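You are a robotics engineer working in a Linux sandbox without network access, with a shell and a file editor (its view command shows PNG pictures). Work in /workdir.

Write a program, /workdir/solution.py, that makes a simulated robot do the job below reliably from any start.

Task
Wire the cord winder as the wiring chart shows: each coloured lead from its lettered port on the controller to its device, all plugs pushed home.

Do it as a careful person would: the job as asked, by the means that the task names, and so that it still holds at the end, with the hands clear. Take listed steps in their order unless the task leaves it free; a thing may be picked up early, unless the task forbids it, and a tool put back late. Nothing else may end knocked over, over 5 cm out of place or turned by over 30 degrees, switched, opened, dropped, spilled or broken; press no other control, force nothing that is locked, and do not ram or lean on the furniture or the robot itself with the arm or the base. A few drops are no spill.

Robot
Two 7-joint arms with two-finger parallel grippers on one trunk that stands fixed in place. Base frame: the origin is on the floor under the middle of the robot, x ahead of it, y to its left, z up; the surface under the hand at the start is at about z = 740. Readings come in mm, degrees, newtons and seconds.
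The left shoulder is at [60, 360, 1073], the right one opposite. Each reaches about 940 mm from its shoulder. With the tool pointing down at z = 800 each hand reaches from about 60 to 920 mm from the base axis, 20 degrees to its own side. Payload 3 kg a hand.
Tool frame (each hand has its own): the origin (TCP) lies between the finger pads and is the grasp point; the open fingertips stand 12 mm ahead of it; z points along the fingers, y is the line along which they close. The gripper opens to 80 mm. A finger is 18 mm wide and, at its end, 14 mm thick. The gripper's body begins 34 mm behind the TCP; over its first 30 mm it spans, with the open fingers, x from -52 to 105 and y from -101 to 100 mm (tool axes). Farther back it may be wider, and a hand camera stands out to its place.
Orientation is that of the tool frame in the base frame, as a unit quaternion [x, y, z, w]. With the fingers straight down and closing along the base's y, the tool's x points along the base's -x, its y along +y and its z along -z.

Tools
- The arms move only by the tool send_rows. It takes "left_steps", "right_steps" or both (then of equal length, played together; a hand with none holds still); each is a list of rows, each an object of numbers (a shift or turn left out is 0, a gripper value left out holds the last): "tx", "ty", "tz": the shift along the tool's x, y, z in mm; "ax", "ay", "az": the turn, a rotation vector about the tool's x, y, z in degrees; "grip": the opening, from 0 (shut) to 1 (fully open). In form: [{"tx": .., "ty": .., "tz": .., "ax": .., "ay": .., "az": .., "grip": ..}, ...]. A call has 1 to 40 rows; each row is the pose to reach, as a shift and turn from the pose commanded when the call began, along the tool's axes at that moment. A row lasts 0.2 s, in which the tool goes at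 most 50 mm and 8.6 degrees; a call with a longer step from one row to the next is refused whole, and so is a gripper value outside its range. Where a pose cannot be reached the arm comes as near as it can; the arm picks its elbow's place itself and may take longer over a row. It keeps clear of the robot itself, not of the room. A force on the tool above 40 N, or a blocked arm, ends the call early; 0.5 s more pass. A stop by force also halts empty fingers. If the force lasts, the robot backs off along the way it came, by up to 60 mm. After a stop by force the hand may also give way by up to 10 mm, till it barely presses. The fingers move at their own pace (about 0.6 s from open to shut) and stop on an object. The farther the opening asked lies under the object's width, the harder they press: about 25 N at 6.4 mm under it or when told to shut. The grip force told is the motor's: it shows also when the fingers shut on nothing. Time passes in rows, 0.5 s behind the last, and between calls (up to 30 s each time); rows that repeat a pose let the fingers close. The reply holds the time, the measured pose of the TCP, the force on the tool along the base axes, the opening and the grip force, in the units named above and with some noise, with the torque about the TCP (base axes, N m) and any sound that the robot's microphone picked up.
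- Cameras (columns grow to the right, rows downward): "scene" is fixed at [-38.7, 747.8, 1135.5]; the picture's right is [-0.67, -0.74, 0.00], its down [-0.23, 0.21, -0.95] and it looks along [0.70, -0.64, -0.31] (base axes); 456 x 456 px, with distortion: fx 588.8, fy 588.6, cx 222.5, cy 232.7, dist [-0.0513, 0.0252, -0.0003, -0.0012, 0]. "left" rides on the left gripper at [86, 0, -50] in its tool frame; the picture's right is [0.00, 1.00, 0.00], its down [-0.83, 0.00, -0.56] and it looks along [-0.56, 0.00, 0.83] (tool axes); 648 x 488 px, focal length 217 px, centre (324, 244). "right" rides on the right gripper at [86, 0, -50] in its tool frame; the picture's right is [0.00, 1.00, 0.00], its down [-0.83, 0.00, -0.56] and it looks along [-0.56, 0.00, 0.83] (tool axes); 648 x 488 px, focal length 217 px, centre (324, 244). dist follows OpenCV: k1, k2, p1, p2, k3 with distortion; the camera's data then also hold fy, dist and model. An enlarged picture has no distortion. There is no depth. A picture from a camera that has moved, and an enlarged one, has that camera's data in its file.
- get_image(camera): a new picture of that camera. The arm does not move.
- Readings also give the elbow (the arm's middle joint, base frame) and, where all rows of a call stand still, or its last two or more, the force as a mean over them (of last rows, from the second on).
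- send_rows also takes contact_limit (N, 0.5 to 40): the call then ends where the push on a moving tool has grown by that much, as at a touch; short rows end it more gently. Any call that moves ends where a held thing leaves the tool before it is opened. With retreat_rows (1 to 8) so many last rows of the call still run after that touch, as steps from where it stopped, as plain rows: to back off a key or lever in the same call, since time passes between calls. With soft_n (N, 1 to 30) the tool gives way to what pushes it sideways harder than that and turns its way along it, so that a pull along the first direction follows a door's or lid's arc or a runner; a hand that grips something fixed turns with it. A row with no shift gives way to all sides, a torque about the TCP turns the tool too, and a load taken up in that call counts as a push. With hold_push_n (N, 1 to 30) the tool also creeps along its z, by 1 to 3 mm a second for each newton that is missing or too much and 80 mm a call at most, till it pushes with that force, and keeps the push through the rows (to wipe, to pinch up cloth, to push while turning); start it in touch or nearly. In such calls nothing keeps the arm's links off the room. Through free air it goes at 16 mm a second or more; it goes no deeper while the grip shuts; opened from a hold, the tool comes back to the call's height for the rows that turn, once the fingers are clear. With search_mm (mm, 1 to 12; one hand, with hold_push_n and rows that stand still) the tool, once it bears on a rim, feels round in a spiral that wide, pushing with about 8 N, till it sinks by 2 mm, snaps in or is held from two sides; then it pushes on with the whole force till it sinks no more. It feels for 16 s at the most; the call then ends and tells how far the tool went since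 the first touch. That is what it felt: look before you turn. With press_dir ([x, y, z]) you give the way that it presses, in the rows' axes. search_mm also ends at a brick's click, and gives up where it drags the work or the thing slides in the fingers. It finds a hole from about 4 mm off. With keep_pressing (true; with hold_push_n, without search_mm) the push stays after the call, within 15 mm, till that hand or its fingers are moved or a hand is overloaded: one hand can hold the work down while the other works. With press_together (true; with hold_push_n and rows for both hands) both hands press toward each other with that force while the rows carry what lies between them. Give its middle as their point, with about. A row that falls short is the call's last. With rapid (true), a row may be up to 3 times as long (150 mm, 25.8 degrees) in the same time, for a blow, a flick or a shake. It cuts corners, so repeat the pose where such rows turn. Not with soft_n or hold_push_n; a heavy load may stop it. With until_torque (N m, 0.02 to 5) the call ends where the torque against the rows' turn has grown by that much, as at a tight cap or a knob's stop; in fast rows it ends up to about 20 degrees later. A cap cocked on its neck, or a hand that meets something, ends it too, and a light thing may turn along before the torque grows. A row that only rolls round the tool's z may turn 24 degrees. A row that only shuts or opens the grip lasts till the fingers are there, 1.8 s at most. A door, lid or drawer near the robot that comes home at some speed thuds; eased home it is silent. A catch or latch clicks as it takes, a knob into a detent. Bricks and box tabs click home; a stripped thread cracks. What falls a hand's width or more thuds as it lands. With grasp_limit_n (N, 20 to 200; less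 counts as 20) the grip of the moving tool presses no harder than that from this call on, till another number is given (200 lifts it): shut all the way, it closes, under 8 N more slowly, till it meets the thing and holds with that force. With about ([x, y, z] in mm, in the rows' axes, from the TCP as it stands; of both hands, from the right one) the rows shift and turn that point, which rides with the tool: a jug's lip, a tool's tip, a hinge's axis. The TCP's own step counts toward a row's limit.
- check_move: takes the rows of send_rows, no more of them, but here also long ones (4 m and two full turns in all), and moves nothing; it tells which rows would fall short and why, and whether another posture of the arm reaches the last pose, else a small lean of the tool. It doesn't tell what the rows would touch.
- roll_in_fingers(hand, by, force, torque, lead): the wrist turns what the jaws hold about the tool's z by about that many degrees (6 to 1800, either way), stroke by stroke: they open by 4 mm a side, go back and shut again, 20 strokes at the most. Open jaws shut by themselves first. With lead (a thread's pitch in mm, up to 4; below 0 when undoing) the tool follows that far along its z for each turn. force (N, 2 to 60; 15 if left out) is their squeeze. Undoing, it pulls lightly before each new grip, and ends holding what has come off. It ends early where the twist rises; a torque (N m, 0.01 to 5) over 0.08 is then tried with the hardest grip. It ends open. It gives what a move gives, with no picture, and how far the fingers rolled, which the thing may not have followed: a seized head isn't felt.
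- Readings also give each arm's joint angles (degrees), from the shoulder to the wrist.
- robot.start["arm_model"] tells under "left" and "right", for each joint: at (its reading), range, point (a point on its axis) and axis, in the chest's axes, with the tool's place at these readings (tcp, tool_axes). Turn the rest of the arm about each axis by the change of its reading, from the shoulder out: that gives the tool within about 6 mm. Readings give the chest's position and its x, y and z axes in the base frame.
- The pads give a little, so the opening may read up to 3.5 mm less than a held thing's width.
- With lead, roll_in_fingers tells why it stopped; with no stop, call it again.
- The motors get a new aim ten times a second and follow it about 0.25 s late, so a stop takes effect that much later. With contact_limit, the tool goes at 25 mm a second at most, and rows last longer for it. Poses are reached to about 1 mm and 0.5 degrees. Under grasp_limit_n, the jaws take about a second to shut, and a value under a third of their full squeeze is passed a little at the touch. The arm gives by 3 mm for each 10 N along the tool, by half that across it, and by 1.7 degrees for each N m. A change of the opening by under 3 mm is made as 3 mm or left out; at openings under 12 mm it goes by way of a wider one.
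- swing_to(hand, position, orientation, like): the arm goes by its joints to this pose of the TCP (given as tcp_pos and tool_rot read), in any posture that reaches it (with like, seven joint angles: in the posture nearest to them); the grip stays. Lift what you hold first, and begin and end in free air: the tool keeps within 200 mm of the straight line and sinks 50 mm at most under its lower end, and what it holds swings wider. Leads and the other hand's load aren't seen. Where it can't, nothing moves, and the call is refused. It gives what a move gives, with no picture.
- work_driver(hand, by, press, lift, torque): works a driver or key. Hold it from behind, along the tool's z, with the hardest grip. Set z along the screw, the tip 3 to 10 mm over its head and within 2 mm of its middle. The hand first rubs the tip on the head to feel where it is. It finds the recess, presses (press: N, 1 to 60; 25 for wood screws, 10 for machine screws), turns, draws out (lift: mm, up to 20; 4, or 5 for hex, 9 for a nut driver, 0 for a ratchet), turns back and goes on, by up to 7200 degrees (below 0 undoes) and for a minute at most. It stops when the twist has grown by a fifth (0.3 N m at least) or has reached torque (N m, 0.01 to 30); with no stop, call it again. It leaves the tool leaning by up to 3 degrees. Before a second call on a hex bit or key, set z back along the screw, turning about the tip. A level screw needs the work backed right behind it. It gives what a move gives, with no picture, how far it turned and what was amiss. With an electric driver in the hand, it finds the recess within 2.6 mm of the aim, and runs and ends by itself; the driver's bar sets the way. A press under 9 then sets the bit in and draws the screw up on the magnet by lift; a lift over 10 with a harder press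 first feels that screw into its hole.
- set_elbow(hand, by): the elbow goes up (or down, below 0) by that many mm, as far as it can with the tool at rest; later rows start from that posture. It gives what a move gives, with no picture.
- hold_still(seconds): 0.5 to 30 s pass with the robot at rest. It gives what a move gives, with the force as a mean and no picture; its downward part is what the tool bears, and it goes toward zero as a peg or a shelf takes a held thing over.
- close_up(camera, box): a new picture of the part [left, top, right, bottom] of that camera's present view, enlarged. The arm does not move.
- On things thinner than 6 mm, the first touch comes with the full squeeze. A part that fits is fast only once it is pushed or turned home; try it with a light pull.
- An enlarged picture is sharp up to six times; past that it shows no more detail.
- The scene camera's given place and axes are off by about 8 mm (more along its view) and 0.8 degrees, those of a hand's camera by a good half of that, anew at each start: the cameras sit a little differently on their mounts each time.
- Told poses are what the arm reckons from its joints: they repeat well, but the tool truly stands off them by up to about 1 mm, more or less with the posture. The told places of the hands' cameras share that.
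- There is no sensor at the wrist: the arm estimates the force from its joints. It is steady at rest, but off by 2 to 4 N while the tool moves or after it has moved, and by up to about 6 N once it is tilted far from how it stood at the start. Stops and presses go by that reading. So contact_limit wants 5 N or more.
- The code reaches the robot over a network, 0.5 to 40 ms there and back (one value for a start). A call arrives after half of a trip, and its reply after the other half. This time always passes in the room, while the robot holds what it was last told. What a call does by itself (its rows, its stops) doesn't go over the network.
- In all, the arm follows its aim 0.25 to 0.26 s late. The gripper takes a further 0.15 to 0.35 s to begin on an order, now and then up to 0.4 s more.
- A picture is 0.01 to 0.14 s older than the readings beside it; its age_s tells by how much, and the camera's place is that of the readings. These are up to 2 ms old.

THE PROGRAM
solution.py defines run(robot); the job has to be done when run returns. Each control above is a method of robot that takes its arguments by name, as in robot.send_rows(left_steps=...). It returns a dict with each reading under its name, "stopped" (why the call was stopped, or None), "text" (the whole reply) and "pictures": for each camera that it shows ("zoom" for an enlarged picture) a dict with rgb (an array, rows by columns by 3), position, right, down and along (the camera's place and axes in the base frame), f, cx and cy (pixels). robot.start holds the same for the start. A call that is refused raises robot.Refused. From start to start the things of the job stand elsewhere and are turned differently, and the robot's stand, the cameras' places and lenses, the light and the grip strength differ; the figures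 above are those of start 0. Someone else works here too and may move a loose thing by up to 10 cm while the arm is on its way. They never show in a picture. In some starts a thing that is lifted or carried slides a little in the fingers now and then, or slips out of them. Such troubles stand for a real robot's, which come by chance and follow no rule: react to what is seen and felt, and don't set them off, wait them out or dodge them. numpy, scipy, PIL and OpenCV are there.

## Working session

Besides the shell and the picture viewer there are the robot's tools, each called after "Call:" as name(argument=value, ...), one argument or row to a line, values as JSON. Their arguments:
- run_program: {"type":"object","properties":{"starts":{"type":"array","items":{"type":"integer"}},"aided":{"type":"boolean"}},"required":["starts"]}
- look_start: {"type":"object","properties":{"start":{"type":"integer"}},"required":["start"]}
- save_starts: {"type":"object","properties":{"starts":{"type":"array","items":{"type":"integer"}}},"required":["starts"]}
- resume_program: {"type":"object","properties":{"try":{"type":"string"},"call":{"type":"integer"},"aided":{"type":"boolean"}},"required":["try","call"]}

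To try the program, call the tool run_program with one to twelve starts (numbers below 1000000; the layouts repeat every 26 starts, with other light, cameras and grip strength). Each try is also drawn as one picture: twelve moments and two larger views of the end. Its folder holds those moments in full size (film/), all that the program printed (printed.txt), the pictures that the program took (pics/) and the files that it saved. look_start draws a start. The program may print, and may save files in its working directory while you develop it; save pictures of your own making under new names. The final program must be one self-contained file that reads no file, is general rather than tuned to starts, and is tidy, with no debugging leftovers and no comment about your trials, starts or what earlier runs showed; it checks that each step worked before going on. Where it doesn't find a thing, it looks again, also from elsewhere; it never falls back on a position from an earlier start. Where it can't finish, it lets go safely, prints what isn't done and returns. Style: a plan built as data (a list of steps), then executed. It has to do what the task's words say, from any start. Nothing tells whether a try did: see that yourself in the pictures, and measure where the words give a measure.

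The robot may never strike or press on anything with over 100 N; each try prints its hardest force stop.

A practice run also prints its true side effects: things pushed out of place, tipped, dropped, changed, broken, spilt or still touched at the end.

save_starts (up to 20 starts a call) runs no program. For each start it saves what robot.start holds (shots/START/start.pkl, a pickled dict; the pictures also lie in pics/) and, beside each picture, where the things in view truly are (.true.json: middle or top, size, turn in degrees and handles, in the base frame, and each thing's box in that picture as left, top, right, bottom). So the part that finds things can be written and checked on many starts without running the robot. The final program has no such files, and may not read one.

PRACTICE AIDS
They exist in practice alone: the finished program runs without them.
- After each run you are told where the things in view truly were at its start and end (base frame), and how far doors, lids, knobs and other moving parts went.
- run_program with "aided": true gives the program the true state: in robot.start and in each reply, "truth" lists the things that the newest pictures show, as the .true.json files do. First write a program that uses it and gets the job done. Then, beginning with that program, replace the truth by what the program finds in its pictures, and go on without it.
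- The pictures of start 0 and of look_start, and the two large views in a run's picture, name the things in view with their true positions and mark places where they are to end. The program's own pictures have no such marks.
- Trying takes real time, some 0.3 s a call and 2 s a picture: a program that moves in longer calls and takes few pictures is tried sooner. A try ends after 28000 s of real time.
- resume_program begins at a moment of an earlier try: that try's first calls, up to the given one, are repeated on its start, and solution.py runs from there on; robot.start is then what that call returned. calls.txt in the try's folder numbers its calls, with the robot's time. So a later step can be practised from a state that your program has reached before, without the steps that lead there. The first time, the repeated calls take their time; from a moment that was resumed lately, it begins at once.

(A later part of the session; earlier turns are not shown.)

```bash
cd /workdir; sed -n 330,760p dev/final.py
```

```text
    return best if scores[best] > max(least, scores[second] + 0.04) else None


def chart_rows(view):
    """The wiring chart's rows as (port, lead, device); the white lead, pale on the paper, gets the two ends left."""
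    upright = view.rgb[::-1, ::-1]
    ink, maps = ndimage.gaussian_filter(-upright.mean(2), 0.8), colour_maps(upright)
    ports, devices, rows = list(PORTS), list(DEVICES), []
    for lead in ("red", "yellow", "blue"):
        for bar in bars_in(maps[lead]):
            port = read_label(ink, bar, range(-52, 0), range(15, 34, 2), PORTS, 0.87)
            device = read_label(ink, bar, range(200, 360), range(70, 140, 3), DEVICES, 0.68)
            if port in ports and device in devices:
                ports.remove(port)
                devices.remove(device)
                rows.append((port, lead, device))
                break
        else:
            raise Setback(f"the chart's {lead} row cannot be read")
    return rows + [(*ports, "white", *devices)]


def outside_cylinder(view, rays, centre, axis, radius=PLUG_RADIUS, half=PLUG_HALF):
    """By how much each ray misses a cylinder; negative where it hits."""
    offset = view.position - centre
    offset_along, rays_along = offset @ axis, rays @ axis
    offset_across, rays_across = offset - offset_along * axis, rays - rays_along[:, None] * axis
    slant = np.maximum((rays_across ** 2).sum(1), 1e-6)
    depth = -(rays_across @ offset_across) / slant
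    distance = np.linalg.norm(offset_across + depth[:, None] * rays_across, axis=1)
    chord = np.sqrt(np.maximum(radius ** 2 - distance ** 2, 0) / slant) * abs(rays_along)
    past_end = abs(offset_along + depth * rays_along) - chord - half
    return np.maximum(distance - radius, past_end * np.sqrt(slant))


def pixels_round(view, centre, reach):
    """Up to about 100 by 100 pixels that cover the surroundings of a point, and their spacing there."""
    around = view.project(centre + lattice([-reach, reach], [-reach, reach], [-8, 8]))
    low, high = (np.clip(corner, 0, view.rgb.shape[1::-1]) for corner in (around.min(0), around.max(0)))
    stride = max(1, int(max(high - low) / 90))
    pixels = lattice(*[np.arange(int(a), int(b), stride) for a, b in zip(low, high)])
    return pixels, stride * np.linalg.norm(centre - view.position) / view.focal


def share(values, region):
    return values @ region / max(region.sum(), 1)


def fit_plug(view, maps, lead, centre):
    """Fit a lying plug to the patch of colour near `centre`; its rear is the end with the sleeve and the cable."""
    pixels, spacing = pixels_round(view, centre, 40)
    rays, (colour, table, black) = view.rays(pixels), (sample(maps[name], pixels) for name in (lead, "table", "black"))
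    weight = colour - table - 0.3 * (1 - colour)

    def outside(x):
        return outside_cylinder(view, rays, np.r_[x[:2], centre[2]], heading(4 * x[2]))

    def cover(x):
        return weight @ (1 - np.tanh(outside(x) / (0.6 * spacing)))

    x = climb(cover, max((np.r_[centre[:2], yaw / 4] for yaw in range(0, 180, 15)), key=cover), 2.5)
    centre, yaw, miss = np.r_[x[:2], centre[2]], 4 * x[2], outside(x)

    def rearness(axis):
        sleeve = outside_cylinder(view, rays, centre + 20 * axis, axis, 5, 5) < 0
        cable = outside_cylinder(view, rays, centre + 32 * axis, axis, 7, 4) < 0
        return ramp(share(black, sleeve & (miss > 0)), 0, 0.3) + 0.7 * ramp(share(colour, cable & (miss > 2)), 0, 0.15)

    sense = rearness(-heading(yaw)) - rearness(heading(yaw))
    likeness = share(colour, miss < -1) - 1.5 * share(colour, (miss > 3) & (miss < 10)) - ramp(abs(sense), 0.6, 0) / 2
    return Plug(lead, centre, wrap(yaw if sense > 0 else yaw + 180), likeness)


def seated_gap(view, lead, socket, inward):
    """How far the plug in a socket stands off the housing; None if no plug shows there."""
    maps = colour_maps(view.rgb)
    pixels, _ = pixels_round(view, socket - 30 * inward, 35)
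    rays, colour, black = view.rays(pixels), sample(maps[lead], pixels), sample(maps["black"], pixels)

    def match(gap):
        rear = socket - (2 * PLUG_HALF + gap) * inward
        sleeve = outside_cylinder(view, rays, rear - 5 * inward, inward, 3.4, 5) < 0
        body = outside_cylinder(view, rays, rear + PLUG_HALF * inward, inward) < 0
        return share(colour, body & ~sleeve) + share(black - colour, sleeve)

    gap = max(np.arange(-5, 25, 0.5), key=match)
    return gap if match(gap) > 1.1 else None


def plugs_in(view, maps, lead, cells, least_likeness=0.4):
    """The plugs of one lead that lie on a grid of 1 mm cells."""
    colour = view.sample(maps[lead], cells)
    filled = ndimage.gaussian_filter(colour, 5)
    peaks = np.argwhere((filled > 0.5) & (filled == ndimage.maximum_filter(filled, 31)))
    standing_out = filled - ndimage.uniform_filter(colour, 51)
    peaks = sorted(map(tuple, peaks), key=lambda peak: -standing_out[peak])[:7]
    plugs = (fit_plug(view, maps, lead, cells[peak]) for peak in peaks)
    return [plug for plug in plugs if plug.likeness > least_likeness]


def leads_across(view, plug):
    """The other leads that lie over a plug or the first stretch of its cable, each with whether it touches the plug."""
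    maps, axis = colour_maps(view.rgb), heading(plug.yaw)
    onsets = ramp(np.arange(0, 54, 1.5), np.c_[[0, 14, 34]], np.c_[[8, 30, 50]])
    bends = lattice(*[np.arange(-40, 41, 5)] * 3) @ onsets
    paths = plug.centre - (PLUG_HALF + SLEEVE_LENGTH) * axis - 1.5 * np.cumsum(heading(plug.yaw + bends).T, axis=0)
    cable = paths[:, view.sample(ndimage.gaussian_filter(maps[plug.lead] - maps["table"], 3), paths).sum(0).argmax()]
    leads = {}
    for lead in set(PIN_LENGTH) - {plug.lead}:
        front = 12 if lead == "white" else 14 + PIN_LENGTH[plug.lead]  # a bare pin looks white
        line = np.vstack([plug.centre + np.outer(np.arange(front, -25, -1.5), axis), cable])
        around = Machine(plug.centre, plug.yaw).to_base(lattice(np.arange(-17, front), np.arange(-11, 12), [0]))
        if (view.sample(maps[lead], line) > 0.8).sum() >= 2:
            leads[lead] = (view.sample(maps[lead], around) > 0.8).sum() > 25
    return leads


def circle(yaw, angles):
    """Points on an upright unit circle that faces along `yaw`."""
    return heading(yaw + 90, angles).T


def fit_held_plug(view, lead, yaw, rear, hole):
    """From a held plug's rims as seen from behind: the middle of its rear face, its pitch, and how well it shows."""
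    maps, axes = colour_maps(view.rgb), Machine(rear, yaw).axes
    tones = [ndimage.gaussian_filter(np.sqrt(channel), 1.5) for channel in np.moveaxis(view.rgb, -1, 0)]
    around, top = circle(yaw, np.arange(-215, 36, 6)), circle(yaw, np.arange(35, 146, 5))
    face, sleeve = 6 * circle(yaw, np.arange(0, 360, 20)), 3.2 * circle(yaw, np.arange(0, 181, 20)) - 2 * heading(yaw)
    hidden = np.max([maps[other] for other in ("red", "yellow", "blue") if other != lead], axis=0)
    cv2.fillConvexPoly(hidden, view.project(hole + 0.9 * face).astype(np.int32), 1)
    colour, hidden = ndimage.gaussian_filter(maps[lead] + hidden / 2, 3), ndimage.maximum_filter(hidden, 11)

    def edge(middles, ring, unknown):
        """The step in colour across a rim, from 0 to 1 at each point of it."""
        inner, outer = (view.project(middles[..., None, :] + (PLUG_RADIUS + way) * ring) for way in (-0.4, 0.2))
        step = np.tanh(np.sqrt(sum((sample(tone, outer) - sample(tone, inner)) ** 2 for tone in tones)) / 2.5)
        return step + sample(hidden, inner) * (unknown - step)

    def rear_rim(shift):
        middle = rear + shift @ axes.T
        on_face, on_sleeve = (view.sample(colour, middle[..., None, :] + ring).mean(-1) for ring in (face, sleeve))
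        oddness = np.minimum(shift ** 2 @ [0.003, 0.05, 0], 0.12)
        return 0.6 * edge(middle, around, 0.5).mean(-1) + 0.4 * (on_face - on_sleeve) - oddness

    shifts = lattice(np.arange(-12, 12.1, 2), np.arange(-1.5, 1.6, 0.3), np.arange(-8, 8.1, 0.3))
    shift = climb(lambda x: rear_rim(x * [5, 1, 1]), shifts[rear_rim(shifts).argmax()] / [5, 1, 1], 0.2) * [5, 1, 1]
    clarity, rear = rear_rim(shift), rear + axes @ shift
    pitches = np.arange(-20, 20.1, 0.25)
    fronts = rear + 28.5 * np.array([heading(yaw, pitch) for pitch in pitches])
    arcs = fronts[:, None] + PLUG_RADIUS * top
    on_rear = view.onto_plane(view.project(arcs.reshape(-1, 3)), rear, axes[:, 0]).reshape(arcs.shape)
    in_sight = ramp(np.linalg.norm(on_rear - rear, axis=-1), PLUG_RADIUS + 0.2, PLUG_RADIUS + 0.6)
    evidence = (in_sight * (edge(fronts, top, 0.25) - 0.25)).mean(1)
    pitch = pitches[(evidence - 0.005 * abs(pitches)).argmax()]
    return rear - 0.75 * heading(yaw, pitch), pitch, clarity


class TableMap:
    """The table in front of the machine as seen from above, one cell per mm, with the loose plugs on it."""
    X, Y = np.arange(-300, 80), np.arange(-920, 300)

    def __init__(self, views, machine, table, obstacles):
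        self.machine = machine
        cells = machine.to_base(lattice(self.X, self.Y, [0])).reshape(len(self.X), len(self.Y), 3)
        cells[..., 2] = table + PLUG_RADIUS
        maps = [self.masked_maps(view, obstacles) for view in views]
        bare, sight = (np.array([view.sample(seen[name], cells - 5 * UP) for view, seen in zip(views, maps)])
                       for name in ("table", "sight"))
        self.taken = 1 - np.where(sight > 0.99, bare, bare.max(0)).min(0)
        edge = np.argmax((self.taken < 0.5).mean(1) > 0.4)
        self.edge = self.X[edge]
        self.leads = {lead: np.max([view.sample(seen[lead], cells) for view, seen in zip(views, maps)], axis=0) > 0.6
                      for lead in PIN_LENGTH}
        self.leads["white"] &= ~ndimage.binary_dilation(self.leads["red"] | self.leads["yellow"], iterations=4)
        found = [plug for view, seen in zip(views, maps) for lead in PIN_LENGTH
                 for plug in plugs_in(view, seen, lead, cells[edge + 2:])]
        self.plugs = []
        for plug in sorted(found, key=lambda plug: -plug.likeness):
            if all(other.lead != plug.lead or np.linalg.norm(other.centre - plug.centre) > 14 for other in self.plugs):
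                self.plugs.append(plug)

    def masked_maps(self, view, obstacles):
        mask = np.ones(view.rgb.shape[:2], np.float32)
        for corners in obstacles:
            outline = view.project(self.machine.to_base(lattice(*zip(*corners))))
            cv2.fillConvexPoly(mask, cv2.convexHull(outline.round().astype(np.int32)), 0)
        return {name: image * mask for name, image in colour_maps(view.rgb).items()} | {"sight": mask}

    def overhang(self, lead):
        """The places along the table's edge where a lead runs over it."""
        return self.Y[self.leads[lead][self.edge + 6 - self.X[0]]].tolist()

    def share(self, layer, centres, yaw, along, across):
        """The share that a layer covers of a patch about each centre, given by its coordinates along and across yaw."""
        patch = lattice(along, across, [0]) @ Machine(centres, yaw).axes.T
        cells = self.machine.to_own(centres[..., None, :] + patch)
        return sample(layer.astype(float), cells[..., 1::-1] - [self.Y[0], self.X[0]]).mean(-1)

    def clutter(self, centres, yaw, length, width):
        """The share of a rectangle about each centre that is not bare table."""
        return self.share(self.taken, centres, yaw, span(length), span(width))


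# ---------------------------------------------------------------- one arm

class Hand:
    """One arm with its gripper and camera."""

    def __init__(self, robot, name):
        self.robot, self.name = robot, name
        self.side = 1 if name == "left" else -1
        self.readings, self.snapped = robot.start, False
        self.camera_place, self.camera_swivel = CAMERA_PLACE, np.zeros(3)

    def read(self, what):
        return np.array(self.readings[f"{self.name}_{what}"])

    def frame(self):
        return self.read("tcp_pos"), Rotation.from_quat(self.read("tool_rot")).as_matrix()

    def pose(self):
        position, axes = self.frame()
        yaw, tilt = np.degrees([np.arctan2(-axes[0, 1], axes[1, 1]), np.arctan2(-axes[2, 0], -axes[2, 2])])
        return np.r_[position, wrap(yaw, 30), tilt]

    def rows(self, poses):
        position, axes = self.frame()
        turns = [Rotation.from_matrix(axes.T @ tool_axes(*pose[3:])).as_rotvec(degrees=True) for pose in poses]
        return [dict(zip(("tx", "ty", "tz", "ax", "ay", "az"), map(float, np.r_[(pose[:3] - position) @ axes, turn])))
                for pose, turn in zip(poses, turns)]

    def path(self, waypoints, stride, turn):
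        poses = [self.pose()]
        for goal in waypoints:
            change = goal - poses[-1]
            count = int(max(np.linalg.norm(change[:3]) / stride, np.linalg.norm(change[3:]) / turn)) + 1
            poses.extend(np.linspace(poses[-1], goal, count + 1)[1:])
        return poses[1:]

    def send(self, rows, **options):
        try:
            self.readings = self.robot.send_rows(**{f"{self.name}_steps": rows}, **options)
        except self.robot.Refused as refusal:
            raise Setback(refusal) from None
        self.snapped |= "snap" in self.readings["text"]
        return self.readings["stopped"]

    def move(self, *waypoints, stride=40, opening=None):
        """Go through the waypoints in free air, `stride` mm a row."""
        grip = {} if opening is None else {"grip": opening / 80}
        for _ in range(3):
            poses = self.path(waypoints, stride, 7) + [waypoints[-1]]
            for first in range(0, len(poses), 40):
                stopped = self.send([row | grip for row in self.rows(poses[first:first + 40])])
                if stopped:
                    raise Setback(stopped)
            miss = abs(self.pose() - waypoints[-1]).max()
            if miss < 1.2:
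                return
            if miss > 15:
                break
            waypoints = waypoints[-1:]
        if miss > 3:
            raise Setback(f"the {self.name} arm falls short")

    def feel(self, *waypoints, stride=3, limit=7):
        """Creep through the waypoints; True if a touch or a pull ended that."""
        poses = self.path(waypoints, stride, 5)
        return any(self.send(self.rows(poses[first:first + 40]), contact_limit=limit)
                   for first in range(0, len(poses), 40))

    def carry(self, *waypoints):
        """Take a plug through the waypoints without tugging at its cable."""
        if self.feel(*waypoints, stride=15, limit=15):
            raise Setback("the plug slipped or its cable is caught")
        if abs(self.pose() - waypoints[-1]).max() > 5:
            raise Setback(f"the {self.name} arm falls short")

    def push(self, shift):
        """Move the commanded pose on by a small shift, whatever load is on the hand."""
        self.send([dict(zip(("tx", "ty", "tz"), map(float, shift @ self.frame()[1])))])

    def reaches(self, *waypoints):
        if not all(-135 < pose[3] < 185 for pose in waypoints):
            return False
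        reply = self.robot.check_move(**{f"{self.name}_steps": self.rows(self.path(waypoints, 400, 50))})
        return "fall short" not in reply["text"]

    def untwist(self, pose, most):
        """Swing to a pose in the easy posture if the upper arm is rolled by more than `most`."""
        if abs(self.read("joint angles")[2]) > most:
            orientation = Rotation.from_matrix(tool_axes(*pose[3:])).as_quat()
            with suppress(self.robot.Refused):
                self.readings = self.robot.swing_to(hand=self.name, position=pose[:3].tolist(),
                                                    orientation=orientation.tolist(), like=EASY_POSTURE)

    def grip(self, opening, limit=200):
        """Set the fingers and tell how far apart they ended."""
        self.send([{"grip": opening / 80}], grasp_limit_n=limit)
        return float(self.read("width"))

    def look(self, points=None):
        """A picture from this hand, enlarged to the given points if there are any."""
        if points is None:
            reply = self.robot.get_image(camera=self.name)
        else:
            whole = self.robot.start["pictures"][self.name]
            size = np.array(whole["rgb"].shape[1::-1])
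            pixels = View(whole, self).project(points)
            half = np.clip((np.ptp(pixels, axis=0) / size).max(), 1 / 6, 0.95) * size / 2
            middle = np.clip((pixels.min(0) + pixels.max(0)) / 2, half, size - half)
            reply = self.robot.close_up(camera=self.name, box=[int(v) for v in np.r_[middle - half, middle + half]])
        return View(next(iter(reply["pictures"].values())), self).swivelled(self.camera_swivel)



# ---------------------------------------------------------------- the job

class Job:
    """The steps of the plan, and what they know of the bench."""

    def __init__(self, robot):
        self.hands = [Hand(robot, "left"), Hand(robot, "right")]
        self.table = 740.0
        self.row_views = []
        self.machine = self.map = None
        self.lead_of, self.other_end = {}, {}
        self.filled, self.home = set(), set()
        self.tries = Counter()

    # ----- looking

    def calibrate_cameras(self):
        for hand in self.hands:
            hand.move(np.array([470, hand.side * 280, self.table + 200, 0, 0]), opening=80)
            hand.camera_place = hand.camera_place + find_camera_shift(hand.look())

    def find_sockets(self):
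        for x, height, tilt in ((540, 150, 25), (470, 200, 10), (570, 180, 15)):
            for hand in self.hands:
                for y in (60, 260):
                    hand.move(np.array([x, hand.side * y, self.table + height, 0, tilt]))
                    self.row_views.append(hand.look())
                hand.move(np.array([x - 40, hand.side * 400, self.table + height, 0, tilt / 2]))
                self.row_views.append(hand.look())
            with suppress(Setback):
                self.locate_machine(doubt=10)
                self.table = self.machine.origin[2] - SOCKET_HEIGHT
                return
        raise Setback("the row of sockets is not in sight")

    def locate_machine(self, doubt):
        self.machine, swivels = find_machine(self.row_views, self.table, doubt)
        for hand in self.hands:
            hand.camera_swivel = swivels[hand.name]

    def read_chart(self):
        """Learn from the chart behind the machine which lead joins which sockets."""
        for x, y, height in CHART_LOOKOUTS:
            pose = self.machine.pose(x, y, self.table + height, 35)
            behind = self.machine.to_base(lattice([250], [y - 380, y + 380], [0, 220]))
            hand = max(self.hands, key=lambda hand: hand.side * pose[1])
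            with suppress(Setback):
                self.make_room(hand, pose)
                hand.move(pose)
                for port, lead, device in chart_rows(hand.look(behind)):
                    print(f"The chart shows the {lead} lead from {port} to the {device}.")
                    self.lead_of |= {port: lead, device: lead}
                    self.other_end |= {port: device, device: port}
                return
        raise Setback("the wiring chart cannot be read")

    def feel_table(self):
        """Find the table's height by a light touch of each hand on a bare spot."""
        self.survey()
        heights = []
        for hand in self.hands:
            spots = self.machine.to_base(lattice(np.arange(self.map.edge + 25, -120, 5),
                                                 -310 + hand.side * np.arange(190, 400, 10), [0]))
            poses = [np.r_[spot[:2], self.table + fingertip_drop(GRASP_TILT), self.machine.yaw, GRASP_TILT]
                     for spot in spots[np.argsort(self.map.clutter(spots, self.machine.yaw, 44, 70))]]
            poses = islice((pose for pose in poses if self.fits(pose, RELEASE_OPENING, None)), 0, 100, 5)
            pose = next((pose for pose in poses if hand.reaches(self.hover(pose), shifted(pose, -10 * UP))), None)
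            if pose is None:
                continue
            hand.move(self.hover(pose), shifted(pose, 40 * UP), opening=GRASP_OPENING)
            hand.move(shifted(pose, 8 * UP), stride=10)
            if hand.feel(shifted(pose, -7 * UP), stride=2, limit=6):
                heights.append(hand.pose()[2] - fingertip_drop(hand.pose()[4]))
            self.rise(hand)
        if not heights:
            raise Setback("the table was not felt")
        self.table = np.mean([height for height in heights if height < min(heights) + 2])
        self.locate_machine(doubt=0.05)

    def go_to_lookouts(self, lookouts=LOOKOUTS[0]):
        goals = {hand: self.machine.pose(-112, y, self.table + 200, 0) for hand, y in zip(self.hands, lookouts)}
        for hand in sorted(self.hands, key=lambda hand: hand.side * (hand.pose() - goals[hand])[1]):
            if abs(hand.pose() - goals[hand]).max() > 3 or hand.read("width") < 75:
                self.rise(hand)
                hand.untwist(goals[hand], 120)
                hand.move(goals[hand], opening=80)
                hand.untwist(goals[hand], 45)

    def survey(self, lookouts=LOOKOUTS[0]):
        """Map the table with both hands' cameras."""
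        self.go_to_lookouts(lookouts)
        self.map = TableMap([hand.look() for hand in self.hands], self.machine, self.table, self.obstacles(0))

    def find_lead(self, socket):
        """The loose ends of a socket's lead; while one is missing, the table is surveyed from other lookouts too."""
        for lookouts in LOOKOUTS + LOOKOUTS[:1]:
            self.survey(lookouts)
            ends = self.loose_ends(self.lead_of[socket])
            if len(ends) == len({socket, self.other_end[socket]} - self.filled):
                break
        return ends

    def look_closer(self, hand, plug):
        """Find a plug again from the hand that hovers over it."""
        view = hand.look(plug.centre + lattice([-38, 38], [-38, 38], [0]))
        cells = plug.centre + lattice(np.arange(-30, 31), np.arange(-30, 31), [0]).reshape(61, 61, 3)
        maps = colour_maps(view.rgb)
        found = [seen for seen in plugs_in(view, maps, plug.lead, cells, 0.1)
                 if np.linalg.norm(seen.centre - plug.centre) < 15 and abs(wrap(seen.yaw - plug.yaw)) < 25]
        if not found:
            raise Setback(f"the {plug.lead} plug is no longer where it was seen")
        seen = max(found, key=lambda seen: seen.likeness)
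        beside = lattice(np.arange(-17, 6), np.r_[-30:-10, 11:31], [-6]) @ Machine(seen.centre, seen.yaw).axes.T
        seen.crowded = (view.sample(maps["table"], seen.centre + beside) < 0.5).mean() > 0.02
        return seen
```

```bash
cd /workdir; sed -n 760,1400p dev/final.py
```

```text
        return seen

    def look_from_above(self, place, reach):
        """An enlarged picture of a place from the nearer hand's lookout."""
        hand = min(self.hands, key=lambda hand: abs(hand.pose()[1] - place[1]))
        return hand.look(place + lattice([-reach, reach], [-reach, reach], [0]))

    def leads_over(self, plug):
        view = self.look_from_above(plug.centre - 22 * heading(plug.yaw), 58)
        seen = fit_plug(view, colour_maps(view.rgb), plug.lead, plug.centre)
        seen.yaw += 180 * (abs(wrap(seen.yaw - plug.yaw)) > 90)
        return leads_across(view, seen)

    # ----- planning

    def obstacles(self, tail=15):
        plugs = [((-2 * PLUG_HALF - SLEEVE_LENGTH - tail, SOCKET_Y[name] - 9, -9), (0, SOCKET_Y[name] + 9, 9))
                 for name in self.filled]
        return HOUSINGS + plugs

    def room(self, pose, opening, plug):
        """How far a hand that comes down to this pose stays off the machine and the other plugs."""
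        outline = hand_outline(pose, opening)
        own = self.machine.to_own(outline)
        gaps = [np.maximum((low - own)[:, :2].max(1), (own - high).max(1)).min() for low, high in self.obstacles()]
        return min(gaps + [other.distance(outline).min() + 1.5 for other in self.loose_plugs() if other is not plug])

    def fits(self, pose, opening, plug):
        return self.room(pose, opening, plug) > 3

    def grasp_pose(self, plug):
        """Fingers on both sides of the body, camera behind it, above any cables: the grip for plugging in."""
        place = plug.centre - GRASP_SETBACK * heading(plug.yaw)
        clearance = 4.2 if plug.crowded else 1.5
        return np.r_[place[:2], self.table + fingertip_drop(GRASP_TILT) + clearance, wrap(plug.yaw, 30), GRASP_TILT]

    def pinch_pose(self, plug, turn, tilt, offset):
        """Fingers on the body's two ends, over the pin and the sleeve: the grip for shifting a plug."""
        yaw = wrap(plug.yaw + turn, 30)
        return np.r_[plug.centre + tool_axes(yaw, tilt) @ [offset, 0, -16], yaw, tilt]

    def hover(self, pose):
        """Over the housings near them; lower near the robot, where a high hand would make the shoulder flip."""
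        return at_height(pose, self.table + np.interp(self.machine.to_own(pose[:3])[0], [-170, -110], HOVER_HEIGHTS))

    def seat_pose(self, socket):
        return self.machine.pose(-PLUG_HALF - GRASP_SETBACK, SOCKET_Y[socket], self.machine.origin[2] + 10, GRASP_TILT)

    def hands_for(self, socket, plug):
        middle = (self.machine.socket(socket)[1] + plug.centre[1]) / 2
        return sorted(self.hands, key=lambda hand: -hand.side * middle)

    def loose_ends(self, lead):
        """The likeliest plugs of a lead on the map, as many as it has empty sockets."""
        anchor = self.anchor(lead)
        seen = [plug for plug in self.map.plugs if plug.lead == lead
                and (anchor is None or np.linalg.norm(plug.centre - anchor) < CABLE_SPAN + 100)]
        return seen[:2 - sum(self.lead_of[name] == lead for name in self.filled)]

    def loose_plugs(self):
        return [plug for lead in PIN_LENGTH for plug in self.loose_ends(lead)]

    def plug_for(self, socket):
        """The loose plug of the socket's lead that lies on the socket's side."""
        plugs = self.loose_ends(self.lead_of[socket])
        if not plugs:
            raise Setback(f"no loose {self.lead_of[socket]} plug is in sight")
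        return max(plugs, key=lambda plug: plug.centre[1] * (SOCKET_Y[socket] - SOCKET_Y[self.other_end[socket]]))

    def socket_for(self, plug):
        sockets = [name for name in SOCKET_Y if self.lead_of[name] == plug.lead and name not in self.filled]
        return min((name for name in sockets if self.plug_for(name) is plug),
                   key=lambda name: np.linalg.norm(self.machine.socket(name) - plug.centre))

    def anchor(self, lead):
        """Where the lead is held fast, if one of its ends is plugged in."""
        ends = [name for name in self.filled if self.lead_of[name] == lead]
        return self.machine.socket(ends[0]) - 40 * self.machine.inward if ends else None

    def slack(self, pose, lead):
        """The pose, moved along the row as far as needed to keep the lead from pulling."""
        anchor = self.anchor(lead)
        if anchor is None:
            return pose
        offset = pose[:3] - anchor
        room = np.sqrt(max(CABLE_SPAN ** 2 - offset[0] ** 2 - offset[2] ** 2, 0))
        return shifted(pose, [0, np.clip(offset[1], -room, room) - offset[1], 0])

    def carry_route(self, grasp, socket):
        lifted = at_height(grasp, self.table + CARRY_HEIGHT)
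        clear = shifted(lifted, -max(self.machine.to_own(grasp[:3])[0] + TURNING_ROOM, 0) * self.machine.inward)
        return [shifted(grasp, 20 * UP), *(self.slack(pose, self.lead_of[socket]) for pose in (lifted, clear)),
                self.machine.pose(-TURNING_ROOM, SOCKET_Y[socket], lifted[2], GRASP_TILT)]

    def grasping_hand(self, socket, place, plug):
        """A hand that can take the plug at this place and bring it to the socket, or None."""
        grasp = self.grasp_pose(place)
        if self.fits(grasp, GRASP_OPENING, plug):
            for hand in self.hands_for(socket, place):
                if hand.reaches(self.hover(grasp), grasp, *self.carry_route(grasp, socket), self.seat_pose(socket)):
                    return hand
        return None

    def pinches(self, plug):
        """The ways (turn, tilt, offset) in which a plug can be taken by its ends, the best first."""
        costs = {}
        for side, skew, tilt, offset in lattice([-90, 90], [0, -10, 10, -19, 19], [5, 15, 25, 33], [0, 3, 6]):
            pose = self.pinch_pose(plug, side + skew, tilt, offset)
            room = self.room(pose, PINCH_OPENING, plug)
            if room > 1.2:
                costs[side + skew, tilt, offset] = (3 * abs(skew) + abs(tilt - 15) + 6 * offset + abs(pose[3]) / 4
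                                                    - 20 * min(room, 4.5))
        return sorted(costs, key=costs.get)

    def in_the_way(self, socket, own):
        """The other loose plugs that would lie under the plug or the cable in this socket."""
        def near(plug):
            x, y, _ = self.machine.to_own(plug.centre)
            return abs(y - SOCKET_Y[socket]) < np.interp(x, [-200, -110, -60], [30, 55, 75])

        return [plug for plug in self.loose_plugs() if plug is not own and near(plug)]

    def first_in_turn(self, socket):
        """The least hindered of this socket and those whose plugs hinder it, and the leads that lie over its plug."""
        queue, options = [socket], []
        for name in queue:
            plug = self.plug_for(name)
            leads, in_front = self.leads_over(plug), self.in_the_way(name, plug)
            on_top = [other for other in self.loose_plugs()
                      if other.lead in leads and np.linalg.norm(other.centre - plug.centre) < 300]
            cost = len(leads) + 3 * sum(leads.values()) + 2 * len(in_front) + 1.5 * self.tries[name, "failed"]
            options.append((cost, name, leads))
            if cost == 0:
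                break
            queue += sorted(set(map(self.socket_for, in_front + on_top)) - set(queue))
        return min(options, key=lambda option: option[0])[1:]

    def raised_cables(self, *but):
        """The map layer of the leads that hang from a socket, and so may stand off the table."""
        leads = {self.lead_of[name] for name in self.filled} - set(but)
        return sum((self.map.leads[lead] for lead in leads), np.zeros_like(self.map.taken))

    def hampered(self, socket, plug):
        """Whether shifting a plug first is the better bet, given raised cables near it and what has failed before."""
        cables = self.raised_cables(plug.lead)
        beside = self.map.share(cables, plug.centre, plug.yaw, span(40) - 8, span(48))
        at_ends = self.map.share(cables, plug.centre, plug.yaw, span(64), span(14))
        return beside + 0.03 * self.tries[socket, "grasp"] > 0.04 + at_ends + 0.07 * self.tries[socket, "shift"]

    def free_places(self, plug, yaws):
        """Places to lay a plug so that it can be grasped, the barest and nearest first."""
        own = self.machine.to_own(plug.centre)
        spots = self.machine.to_base(lattice(np.arange(self.map.edge + 40, -115, 6),
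                                             own[1] + np.arange(-140, 141, 10), [own[2]]))
        anchor = self.anchor(plug.lead)
        if anchor is not None:
            spots = spots[np.linalg.norm(spots - anchor, axis=1) < CABLE_SPAN + 20]
        moves = spots - plug.centre
        effort = 0.5 * np.linalg.norm(moves, axis=1) + 0.5 * abs(moves @ heading(plug.yaw))
        under_cables = sum(120 * ramp(abs(self.machine.to_own(spots)[:, 1] - SOCKET_Y[name]), 80, 30)
                           for name in self.filled)
        costs = np.concatenate([
            700 * self.map.clutter(spots, yaw, 60, 24) + 400 * self.map.clutter(spots, yaw, 44, 64) + effort
            + 2000 * self.map.share(self.raised_cables(plug.lead), spots, yaw, span(64), span(72))
            + under_cables + 0.5 * abs(wrap(yaw - plug.yaw)) + 2 * max(abs(wrap(yaw - self.machine.yaw)) - 85, 0)
            for yaw in yaws])
        for index in np.argsort(costs):
            centre, yaw = spots[index % len(spots)], yaws[index // len(spots)]
            settled = [Plug(plug.lead, centre + self.machine.axes @ [10, y, 0], yaw + turn)
                       for y, turn in lattice([-10, 10], [-12, 12])]
            if all(self.fits(self.grasp_pose(place), RELEASE_OPENING, plug) for place in settled):
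                yield Plug(plug.lead, centre, yaw)

    def cable_grips(self, lead, point):
        """Poses that take a lead's cable where it lies free, the nearest to a point first, with its heading there."""
        layer, yaws = self.map.leads[lead], np.arange(-90, 90, 15)
        cells = np.argwhere(layer)[::12] + [self.map.X[0], self.map.Y[0]]
        spots = self.machine.to_base(np.c_[cells, np.zeros(len(cells))])
        distances = abs(np.linalg.norm((spots - point)[:, :2], axis=1) - 25 * (self.tries[lead, "cable"] % 5))
        costs = np.concatenate([distances + 700 * self.map.clutter(spots, yaw, 26, CABLE_OPENING + 28)
                                - 300 * self.map.share(layer, spots, yaw, span(40), [0]) for yaw in yaws])
        for index in np.argsort(costs)[:np.count_nonzero(costs < 50)]:
            spot, yaw = spots[index % len(spots)], yaws[index // len(spots)]
            for turn in (0, -30, 30):
                facing = (yaw + turn + 90) % 180 - 90
                pose = np.r_[spot[:2], self.table + fingertip_drop(15) + 0.7, facing, 15]
                if self.fits(pose, CABLE_OPENING, None):
                    yield pose, yaw
                    break

    # ----- moving

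    def rise(self, hand):
        """Up to hovering height by feel.  A cable that hangs on a finger is let down again and sidestepped."""
        start = hand.pose()
        if start[2] > self.hover(start)[2] - 5:
            return
        for sidestep in (30, -45, 60, -75):
            held = hand.feel(self.hover(hand.pose()), stride=5, limit=10)
            side = hooked_finger(hand.look(), hand.read("width"))
            if not held and not side:
                return
            low = at_height(hand.pose(), np.clip(start[2], self.table + 25, self.table + 65))
            aside = (side * abs(sidestep) or sidestep) * heading(low[3] + 90)
            hand.feel(low, stride=5, limit=10)
            hand.feel(shifted(hand.pose(), aside), stride=5, limit=10)
        if hand.feel(self.hover(hand.pose()), stride=5, limit=10):
            raise Setback(f"the {hand.name} hand is caught")

    def make_room(self, hand, *poses):
        """Take the other hand out of the way of these poses."""
        other = self.hands[self.hands[0] is hand]
        need = max(other.side * (pose[1] - other.pose()[1]) for pose in poses) + 380
        if need > 0:
            other.move(shifted(other.pose(), [-np.clip(other.pose()[0] - 575, 0, need / 3), other.side * need, 0]))

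    def come_down(self, hand, plug, pose_for, opening):
        """Hover over a plug, look again, and lower the open fingers around it."""
        pose = pose_for(plug)
        hand.move(self.hover(pose), shifted(pose, 90 * UP), opening=opening)
        hand.move(shifted(pose, 55 * UP), stride=15)
        seen = self.look_closer(hand, plug)
        pose = pose_for(seen)
        if self.room(pose, opening, plug) < -0.5:
            raise Setback(f"there is no room for the fingers at the {plug.lead} plug")
        hand.move(shifted(pose, 45 * UP), shifted(pose, 20 * UP), stride=10)
        hand.feel(pose)
        if hand.pose()[2] > pose[2] + 7:
            raise Setback(f"something lies in the way of the fingers at the {plug.lead} plug")
        return seen

    def move_cable(self, lead, point, shift_for):
        """Lift a lead's cable near a point and lay it aside by `shift_for(place, heading of the cable)`."""
        choices = ((hand, pose, yaw) for pose, yaw in islice(self.cable_grips(lead, point), 0, 60, 6)
                   for hand in sorted(self.hands, key=lambda hand: -hand.side * pose[1]))
        hand, pose, yaw = next((choice for choice in choices
                                if choice[0].reaches(self.hover(choice[1]), choice[1])), [None] * 3)
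        self.tries[lead, "cable"] += 1
        if hand is None:
            raise Setback(f"the {lead} lead cannot be reached where it lies")
        x, y, _ = self.machine.to_own(pose[:3] + shift_for(pose[:3], yaw))
        goal = np.r_[self.machine.to_base([np.clip(x, self.map.edge + 45, -110), y, 0])[:2], pose[2:]]
        self.make_room(hand, pose, goal)
        hand.move(self.hover(pose), shifted(pose, 50 * UP), opening=CABLE_OPENING)
        hand.feel(pose)
        try:
            width = hand.grip(0, limit=20)
            if width > 6:
                raise Setback(f"the {lead} lead is not alone between the fingers")
            hand.feel(shifted(pose, 35 * UP), shifted(goal, 35 * UP), shifted(goal, 6 * UP), stride=15, limit=9)
        finally:
            hand.grip(CABLE_OPENING)

    def off_middle(self, place):
        """How far a place lies ahead of the middle of the free strip between the machine and the table's edge."""
        return self.machine.to_own(place)[0] + MID_STRIP

    def uncover(self, plug, lead):
        """Take a lead off a plug, to the side that has more room and lies toward the plug's rear."""
        def aside(place, yaw):
            return min((70 * heading(yaw + turn) for turn in (90, -90)),
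                       key=lambda shift: abs(self.off_middle(place + shift)) + 0.3 * shift @ heading(plug.yaw))

        self.move_cable(lead, plug.centre, aside)

    def tow(self, plug):
        """Draw a plug by its cable toward the middle of the free strip."""
        def pull(place, _):
            along = (place - plug.centre) / np.linalg.norm(place - plug.centre)
            return 45 * along - np.clip(self.off_middle(plug.centre), -90, 90) * self.machine.inward

        self.move_cable(plug.lead, plug.centre - 40 * heading(plug.yaw), pull)

    def haul_in(self, lead):
        """Draw a lead back from where it runs over the table's edge."""
        y = self.map.overhang(lead)[-(self.tries[lead, "cable"] % 2)]
        self.move_cable(lead, self.machine.to_base([self.map.edge, y, 0]), lambda *_: 130 * self.machine.inward)

    def shift(self, plug):
        """Lift a plug by its ends and lay it where a hand can grasp it; tow it if it cannot be lifted."""
        socket = self.socket_for(plug)
        choices = ((hand, way, self.pinch_pose(plug, *way)) for way in self.pinches(plug)[:12]
                   for hand in sorted(self.hands, key=lambda hand: -hand.side * plug.centre[1]))
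        hand, way, pinch = next((choice for choice in choices
                                 if choice[0].reaches(self.hover(choice[2]), choice[2])), [None] * 3)
        self.tries[socket, "pinch"] += 1
        on_the_brink = self.machine.to_own(plug.centre)[0] < self.map.edge + 20
        if hand is None or self.tries[socket, "pinch"] % 4 in ((1, 2) if on_the_brink else (0,)):
            return self.tow(plug)
        toward_machine = np.sign(wrap(self.machine.yaw - plug.yaw))
        for place in islice(self.free_places(plug, plug.yaw + toward_machine * np.array([0, 15, 35, 60, 90])), 40):
            goal = self.pinch_pose(place, way[0], min(way[1], 15), way[2])
            if (abs(goal[3] - pinch[3]) < 100 and self.fits(goal, PINCH_OPENING, plug)
                    and hand.reaches(self.hover(pinch), pinch, goal) and self.grasping_hand(socket, place, plug)):
                break
        else:
            return self.tow(plug)
        self.make_room(hand, pinch, goal)
        self.come_down(hand, plug, lambda seen: self.pinch_pose(seen, *way), PINCH_OPENING)
        try:
            width = hand.grip(0, limit=20)
            if not 26 < width < 34:
                raise Setback(f"the {plug.lead} plug is not between the fingers")
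            lifted = shifted(hand.pose(), 50 * UP - 8 * self.machine.inward)
            hand.carry(shifted(hand.pose(), 15 * UP - 4 * self.machine.inward), self.slack(lifted, plug.lead),
                       shifted(goal, 50 * UP), shifted(goal, 12 * UP))
            hand.feel(shifted(goal, UP))
        finally:
            hand.grip(PINCH_OPENING)

    def grasp(self, hand, plug):
        self.come_down(hand, plug, self.grasp_pose, GRASP_OPENING)
        width = hand.grip(0)
        if not 12 < width < 15.8:
            raise Setback(f"the {plug.lead} plug is not alone between the fingers")
        position, axes = hand.frame()
        rear = position + (GRASP_SETBACK - PLUG_HALF) * heading(hand.pose()[3])
        return (np.r_[rear[:2], self.table + PLUG_RADIUS] - position) @ axes

    def aim(self, hand, socket, rear):
        """From just under the socket, see how the plug sits in the fingers: the pose that has it pushed home."""
        inward, hole = self.machine.inward, self.machine.socket(socket)
        length = 2 * PLUG_HALF + PIN_LENGTH[self.lead_of[socket]]
        place = hole - (length + 18) * inward - 14 * UP - tool_axes(self.machine.yaw, GRASP_TILT) @ rear
        pose = np.r_[place, self.machine.yaw, GRASP_TILT]
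        hand.carry(at_height(pose, max(hand.pose()[2], pose[2])), pose)
        hand.move(pose)
        position, axes = hand.frame()
        view = hand.look(np.vstack([position + axes @ rear + lattice([0], [-12, 12], [-14, 12]), hole + 12 * UP]))
        yaw, tilt = hand.pose()[3:]
        seen, pitch, clarity = fit_held_plug(view, self.lead_of[socket], yaw, position + axes @ rear, hole)
        size = int(7 * view.focal / np.linalg.norm(hole - view.position))
        spots = view.onto_plane(dark_spots(view, size), hole, inward)
        hole = next((spot for spot in spots if np.linalg.norm(spot - hole) < 3), hole)
        if clarity < 0.45 or abs(pitch) > 11 or abs((seen - position - axes @ rear)[2] + 1) > 5.5:
            return None
        tilt, rear = tilt - pitch, (seen - position) @ axes
        return np.r_[hole - 2 * PLUG_HALF * inward - tool_axes(self.machine.yaw, tilt) @ rear, self.machine.yaw, tilt]

    def lead_in(self, hand, socket, rear):
        """Bring the held plug's pin into the socket: the pose that has it pushed home, and the force at rest."""
        inward, pin = self.machine.inward, PIN_LENGTH[self.lead_of[socket]]
        for sideways in (35, -35, 0):
            home = self.aim(hand, socket, rear)
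            if home is not None:
                hand.move(shifted(home, -(pin + 12) * inward), shifted(home, -(pin + 4) * inward), stride=6)
                rest = hand.read("ft_force")
                hand.feel(shifted(home, (4.5 - pin) * inward), stride=2, limit=9)
                depth = (hand.pose() - home)[:3] @ inward + pin
                if depth > 1:
                    return home, rest
            back = at_height(shifted(hand.pose(), self.machine.axes @ [-45, sideways, 0]), self.table + CARRY_HEIGHT)
            hand.carry(shifted(hand.pose(), -20 * inward), back)
        raise Setback(f"the {self.lead_of[socket]} plug sits badly in the fingers")

    def drive(self, hand, home, rest, most, sways):
        """Push toward the machine with up to `most` N; True if the plug snapped in and then met its stop.

        The arm gives sideways under load, which would cock the plug, so each step steers back onto the line.
        At the full load the line is swayed by each of `sways` in turn.  The hand ends unloaded.
        """
        inward, sways = self.machine.inward, list(sways)

        def load():
            return (rest - hand.read("ft_force")) @ inward

        def step(advance, sway=(0, 0)):
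            _, *across = (home - hand.pose())[:3] @ self.machine.axes
            hand.push(self.machine.axes @ np.r_[advance, np.clip(np.add(across, sway), -1.5, 1.5)])

        hand.snapped = False
        for _ in range(45):
            loaded = load() > most - 3
            if hand.snapped or loaded and not sways or (hand.pose() - home)[:3] @ inward > 6:
                break
            step(min(GIVE * (most - load()), 1.6 if load() > 5 else 2.5), sways.pop(0) if loaded else (0, 0))
        sliding = load()
        for _ in range(4):
            if hand.snapped and load() < min(sliding + 7, most):
                step(1.5)
        stopped = hand.snapped and load() > sliding + 4.5
        for _ in range(5):
            if load() > 5:
                step(-min(GIVE * load(), 4))
        return stopped

    def press_home(self, hand, socket):
        """Push on the rear face of the plug in a socket, with the fingertips astride its sleeve."""
        inward = self.machine.inward
        rear = self.machine.socket(socket) - 2 * PLUG_HALF * inward - 1.5 * UP
        home = np.r_[rear - tool_axes(self.machine.yaw, GRASP_TILT) @ [-8.6, 0, 11], self.machine.yaw, GRASP_TILT]
        start = shifted(home, -(PIN_LENGTH[self.lead_of[socket]] + 2) * inward)
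        sways = [] if socket in self.home else [(0, 1), (1, 1), (-1, 1), (0, 2), (0, -1)] * 2
        hand.move(at_height(start, max(hand.pose()[2], start[2])), stride=20, opening=RELEASE_OPENING)
        try:
            hand.feel(start, stride=5)
            hand.grip(9)
            self.drive(hand, home, hand.read("ft_force"), 34, sways)
            gap, *across = (home - hand.pose())[:3] @ self.machine.axes
            slipped = np.linalg.norm(across) > 5
            hand.push(-3 * inward)
        finally:
            self.let_go(hand)
        if gap < -4 and not slipped:
            self.filled.discard(socket)
        if slipped or not -4 <= gap < (3.5 if hand.snapped or socket in self.home else 2):
            self.home.discard(socket)
            raise Setback(f"no plug is home in {socket}")
        self.home.add(socket)

    def let_go(self, hand):
        hand.grip(RELEASE_OPENING)
        pose = hand.pose()
        hand.feel(shifted(pose, -30 * tool_axes(*pose[3:])[:, 2]), stride=5, limit=10)

    def put_down(self, hand, lead):
        """After a setback: lay a plug that is still held on a free place, else where it is, and open the fingers."""
        if 12 < hand.read("width") < 15.8:
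            pose = hand.pose()
            back = np.clip(self.machine.to_own(pose[:3])[0] + TURNING_ROOM, 0, 45)
            below = Plug(lead, np.r_[pose[:2], self.table + PLUG_RADIUS], pose[3])
            goal = self.grasp_pose(next(self.free_places(below, [pose[3]]), below))
            with suppress(Setback):
                hand.carry(shifted(pose, -back * self.machine.inward), at_height(goal, pose[2]))
            hand.feel(at_height(hand.pose(), goal[2] + 1), stride=4)
        self.let_go(hand)

    def plug_in(self, hand, socket, plug):
        """Grasp a plug, lead it into its socket and push as hard as the grip allows."""
        self.make_room(hand, self.grasp_pose(plug), self.seat_pose(socket))
        try:
            rear = self.grasp(hand, plug)
        except Exception:
            hand.grip(RELEASE_OPENING)
            raise
        try:
            hand.carry(*self.carry_route(hand.pose(), socket))
            at_stop = self.drive(hand, *self.lead_in(hand, socket, rear), 24, [(0, 0.5)] * 2)
        except Exception:
            self.put_down(hand, plug.lead)
            raise
        self.filled.add(socket)
        if hand.snapped:
            self.home.add(socket)
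        if at_stop:
            self.let_go(hand)
        else:
            hand.grip(RELEASE_OPENING)
            self.press_home(hand, socket)

    def advance(self, socket, leads):
        """The next move for a socket: uncover its plug, clear the way, get the plug within grasp, or plug it in."""
        plug = self.plug_for(socket)
        hand = self.grasping_hand(socket, plug, plug)
        covers = [lead for lead in sorted(leads) if leads[lead] and self.tries[socket, "uncover"] % 3 < 2]
        others = [other for other in self.in_the_way(socket, plug) if self.tries[socket, other.lead] < 2]
        self.tries[socket, "uncover"] += any(leads.values())
        if covers:
            self.uncover(plug, covers[0])
        elif others:
            self.tries[socket, others[0].lead] += 1
            self.shift(others[0])
        elif hand is None or self.hampered(socket, plug) and self.pinches(plug):
            self.tries[socket, "shift"] += 1
            self.shift(plug)
        else:
            self.tries[socket, "grasp"] += 1
            self.plug_in(hand, socket, plug)

    def come_to(self, socket):
        """Bring a hand over the plug in a socket."""
        self.survey()
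        seat = self.seat_pose(socket)
        hands = [hand for hand in self.hands if hand.reaches(self.hover(seat), seat)]
        if not hands:
            raise Setback(f"{socket} is out of reach")
        hand = max(hands, key=lambda hand: hand.side * seat[1])
        self.make_room(hand, seat)
        hand.move(self.hover(shifted(seat, -40 * self.machine.inward)), opening=RELEASE_OPENING)
        return hand

    def take_out(self, hand, socket):
        """Pull out a plug that does not go home, as with a cable under it, and lay it down for a new try."""
        seat = shifted(self.seat_pose(socket), -4 * self.machine.inward)
        hand.move(shifted(seat, -45 * tool_axes(*seat[3:])[:, 2]), stride=20)
        hand.feel(seat, stride=4)
        if 12 < hand.grip(0) < 15.8 and not hand.feel(shifted(seat, -50 * self.machine.inward), limit=30):
            self.filled.discard(socket)
            self.put_down(hand, self.lead_of[socket])
        else:
            self.let_go(hand)

    def connect(self, socket):
        """Have the right plug pushed home in this socket, after any others that must go first."""
        lead = self.lead_of[socket]
        for _ in range(20):
            if socket in self.home:
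                return
            if socket in self.filled:
                self.tries[socket, "press"] += 1
                remedy = self.press_home if self.tries[socket, "press"] % 3 else self.take_out
                remedy(self.come_to(socket), socket)
            elif all(end.likeness < 0.8 for end in self.find_lead(socket)) and self.map.overhang(lead):
                self.haul_in(lead)
            else:
                first, leads = self.first_in_turn(socket)
                try:
                    self.advance(first, leads)
                except Setback:
                    self.tries[first, "failed"] += 1
                    raise
        raise Setback(f"the {lead} plug does not stay where it can be grasped")

    def inspect(self, socket):
        """Look at a plug once more, and see to it if it stands off its housing or is gone."""
        self.go_to_lookouts()
        place = self.machine.socket(socket)
        view = self.look_from_above(place - 30 * self.machine.inward, 40)
        gap = seated_gap(view, self.lead_of[socket], place, self.machine.inward)
        if gap is not None:
            self.filled.add(socket)
        if socket in self.home and (gap is None or gap > 1.5):
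            self.press_home(self.come_to(socket), socket)
        self.connect(socket)

    def withdraw(self):
        """Open both hands and take them up, clear of everything."""
        for hand in self.hands:
            with suppress(Setback):
                hand.grip(max(hand.read("width"), RELEASE_OPENING))
                if self.machine:
                    self.rise(hand)


SET_UP = [("calibrate_cameras",), ("find_sockets",), ("read_chart",), ("feel_table",)]
ORDER = ["A", "C", "B", "D", "sensor", "lamp", "counter", "motor"]
# The second round of "connect" takes up whatever the first had to leave.
PLAN = SET_UP + [(action, socket) for action in ("connect", "connect", "inspect") for socket in ORDER]
ATTEMPTS = 5


def run(robot):
    job = Job(robot)
    for action, *arguments in PLAN:
        for _ in range(ATTEMPTS):
            try:
                getattr(job, action)(*arguments)
                break
            except (Setback, robot.Refused, ValueError) as setback:
                print(action, *arguments, "-", setback)
        else:
            if (action,) in SET_UP:
                break
    job.withdraw()
    missing = sorted(set(SOCKET_Y) - job.home)
    print("Not done: no plug is home in " + ", ".join(missing) if missing else "All eight plugs are home.")
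```

```bash
cd /workdir; for d in runs/044_*; do echo "== $d"; grep -E "!!!" $d/log.txt $d/printed.txt | head; grep -E "hooked_finger.*-> -?1" $d/log.txt | head; grep -v "^The chart" $d/printed.txt | cut -c1-150; done
```

```text
== runs/044_start260
 580.2    hooked_finger  31.8 -> -1 
 591.1    hooked_finger  31.8 -> -1 
 604.9    hooked_finger  31.8 -> -1 
 619.7    hooked_finger  31.8 -> -1 
connect counter - the red plug is not between the fingers
connect counter - the red plug sits badly in the fingers
All eight plugs are home.
== runs/044_start261
All eight plugs are home.
== runs/044_start263
All eight plugs are home.
== runs/044_start264
All eight plugs are home.
== runs/044_start265
All eight plugs are home.
== runs/044_start266
All eight plugs are home.
== runs/044_start267
All eight plugs are home.
== runs/044_start268
All eight plugs are home.
== runs/044_start269
All eight plugs are home.
== runs/044_start277
All eight plugs are home.
== runs/044_start278
connect counter - the white plug is no longer where it was seen
connect counter - the white plug is no longer where it was seen
All eight plugs are home.
== runs/044_start285
connect sensor - the red lead cannot be reached where it lies
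connect sensor - the red lead cannot be reached where it lies
connect sensor - the red lead cannot be reached where it lies
connect sensor - the red lead cannot be reached where it lies
connect sensor - the red lead cannot be reached where it lies
All eight plugs are home.
```

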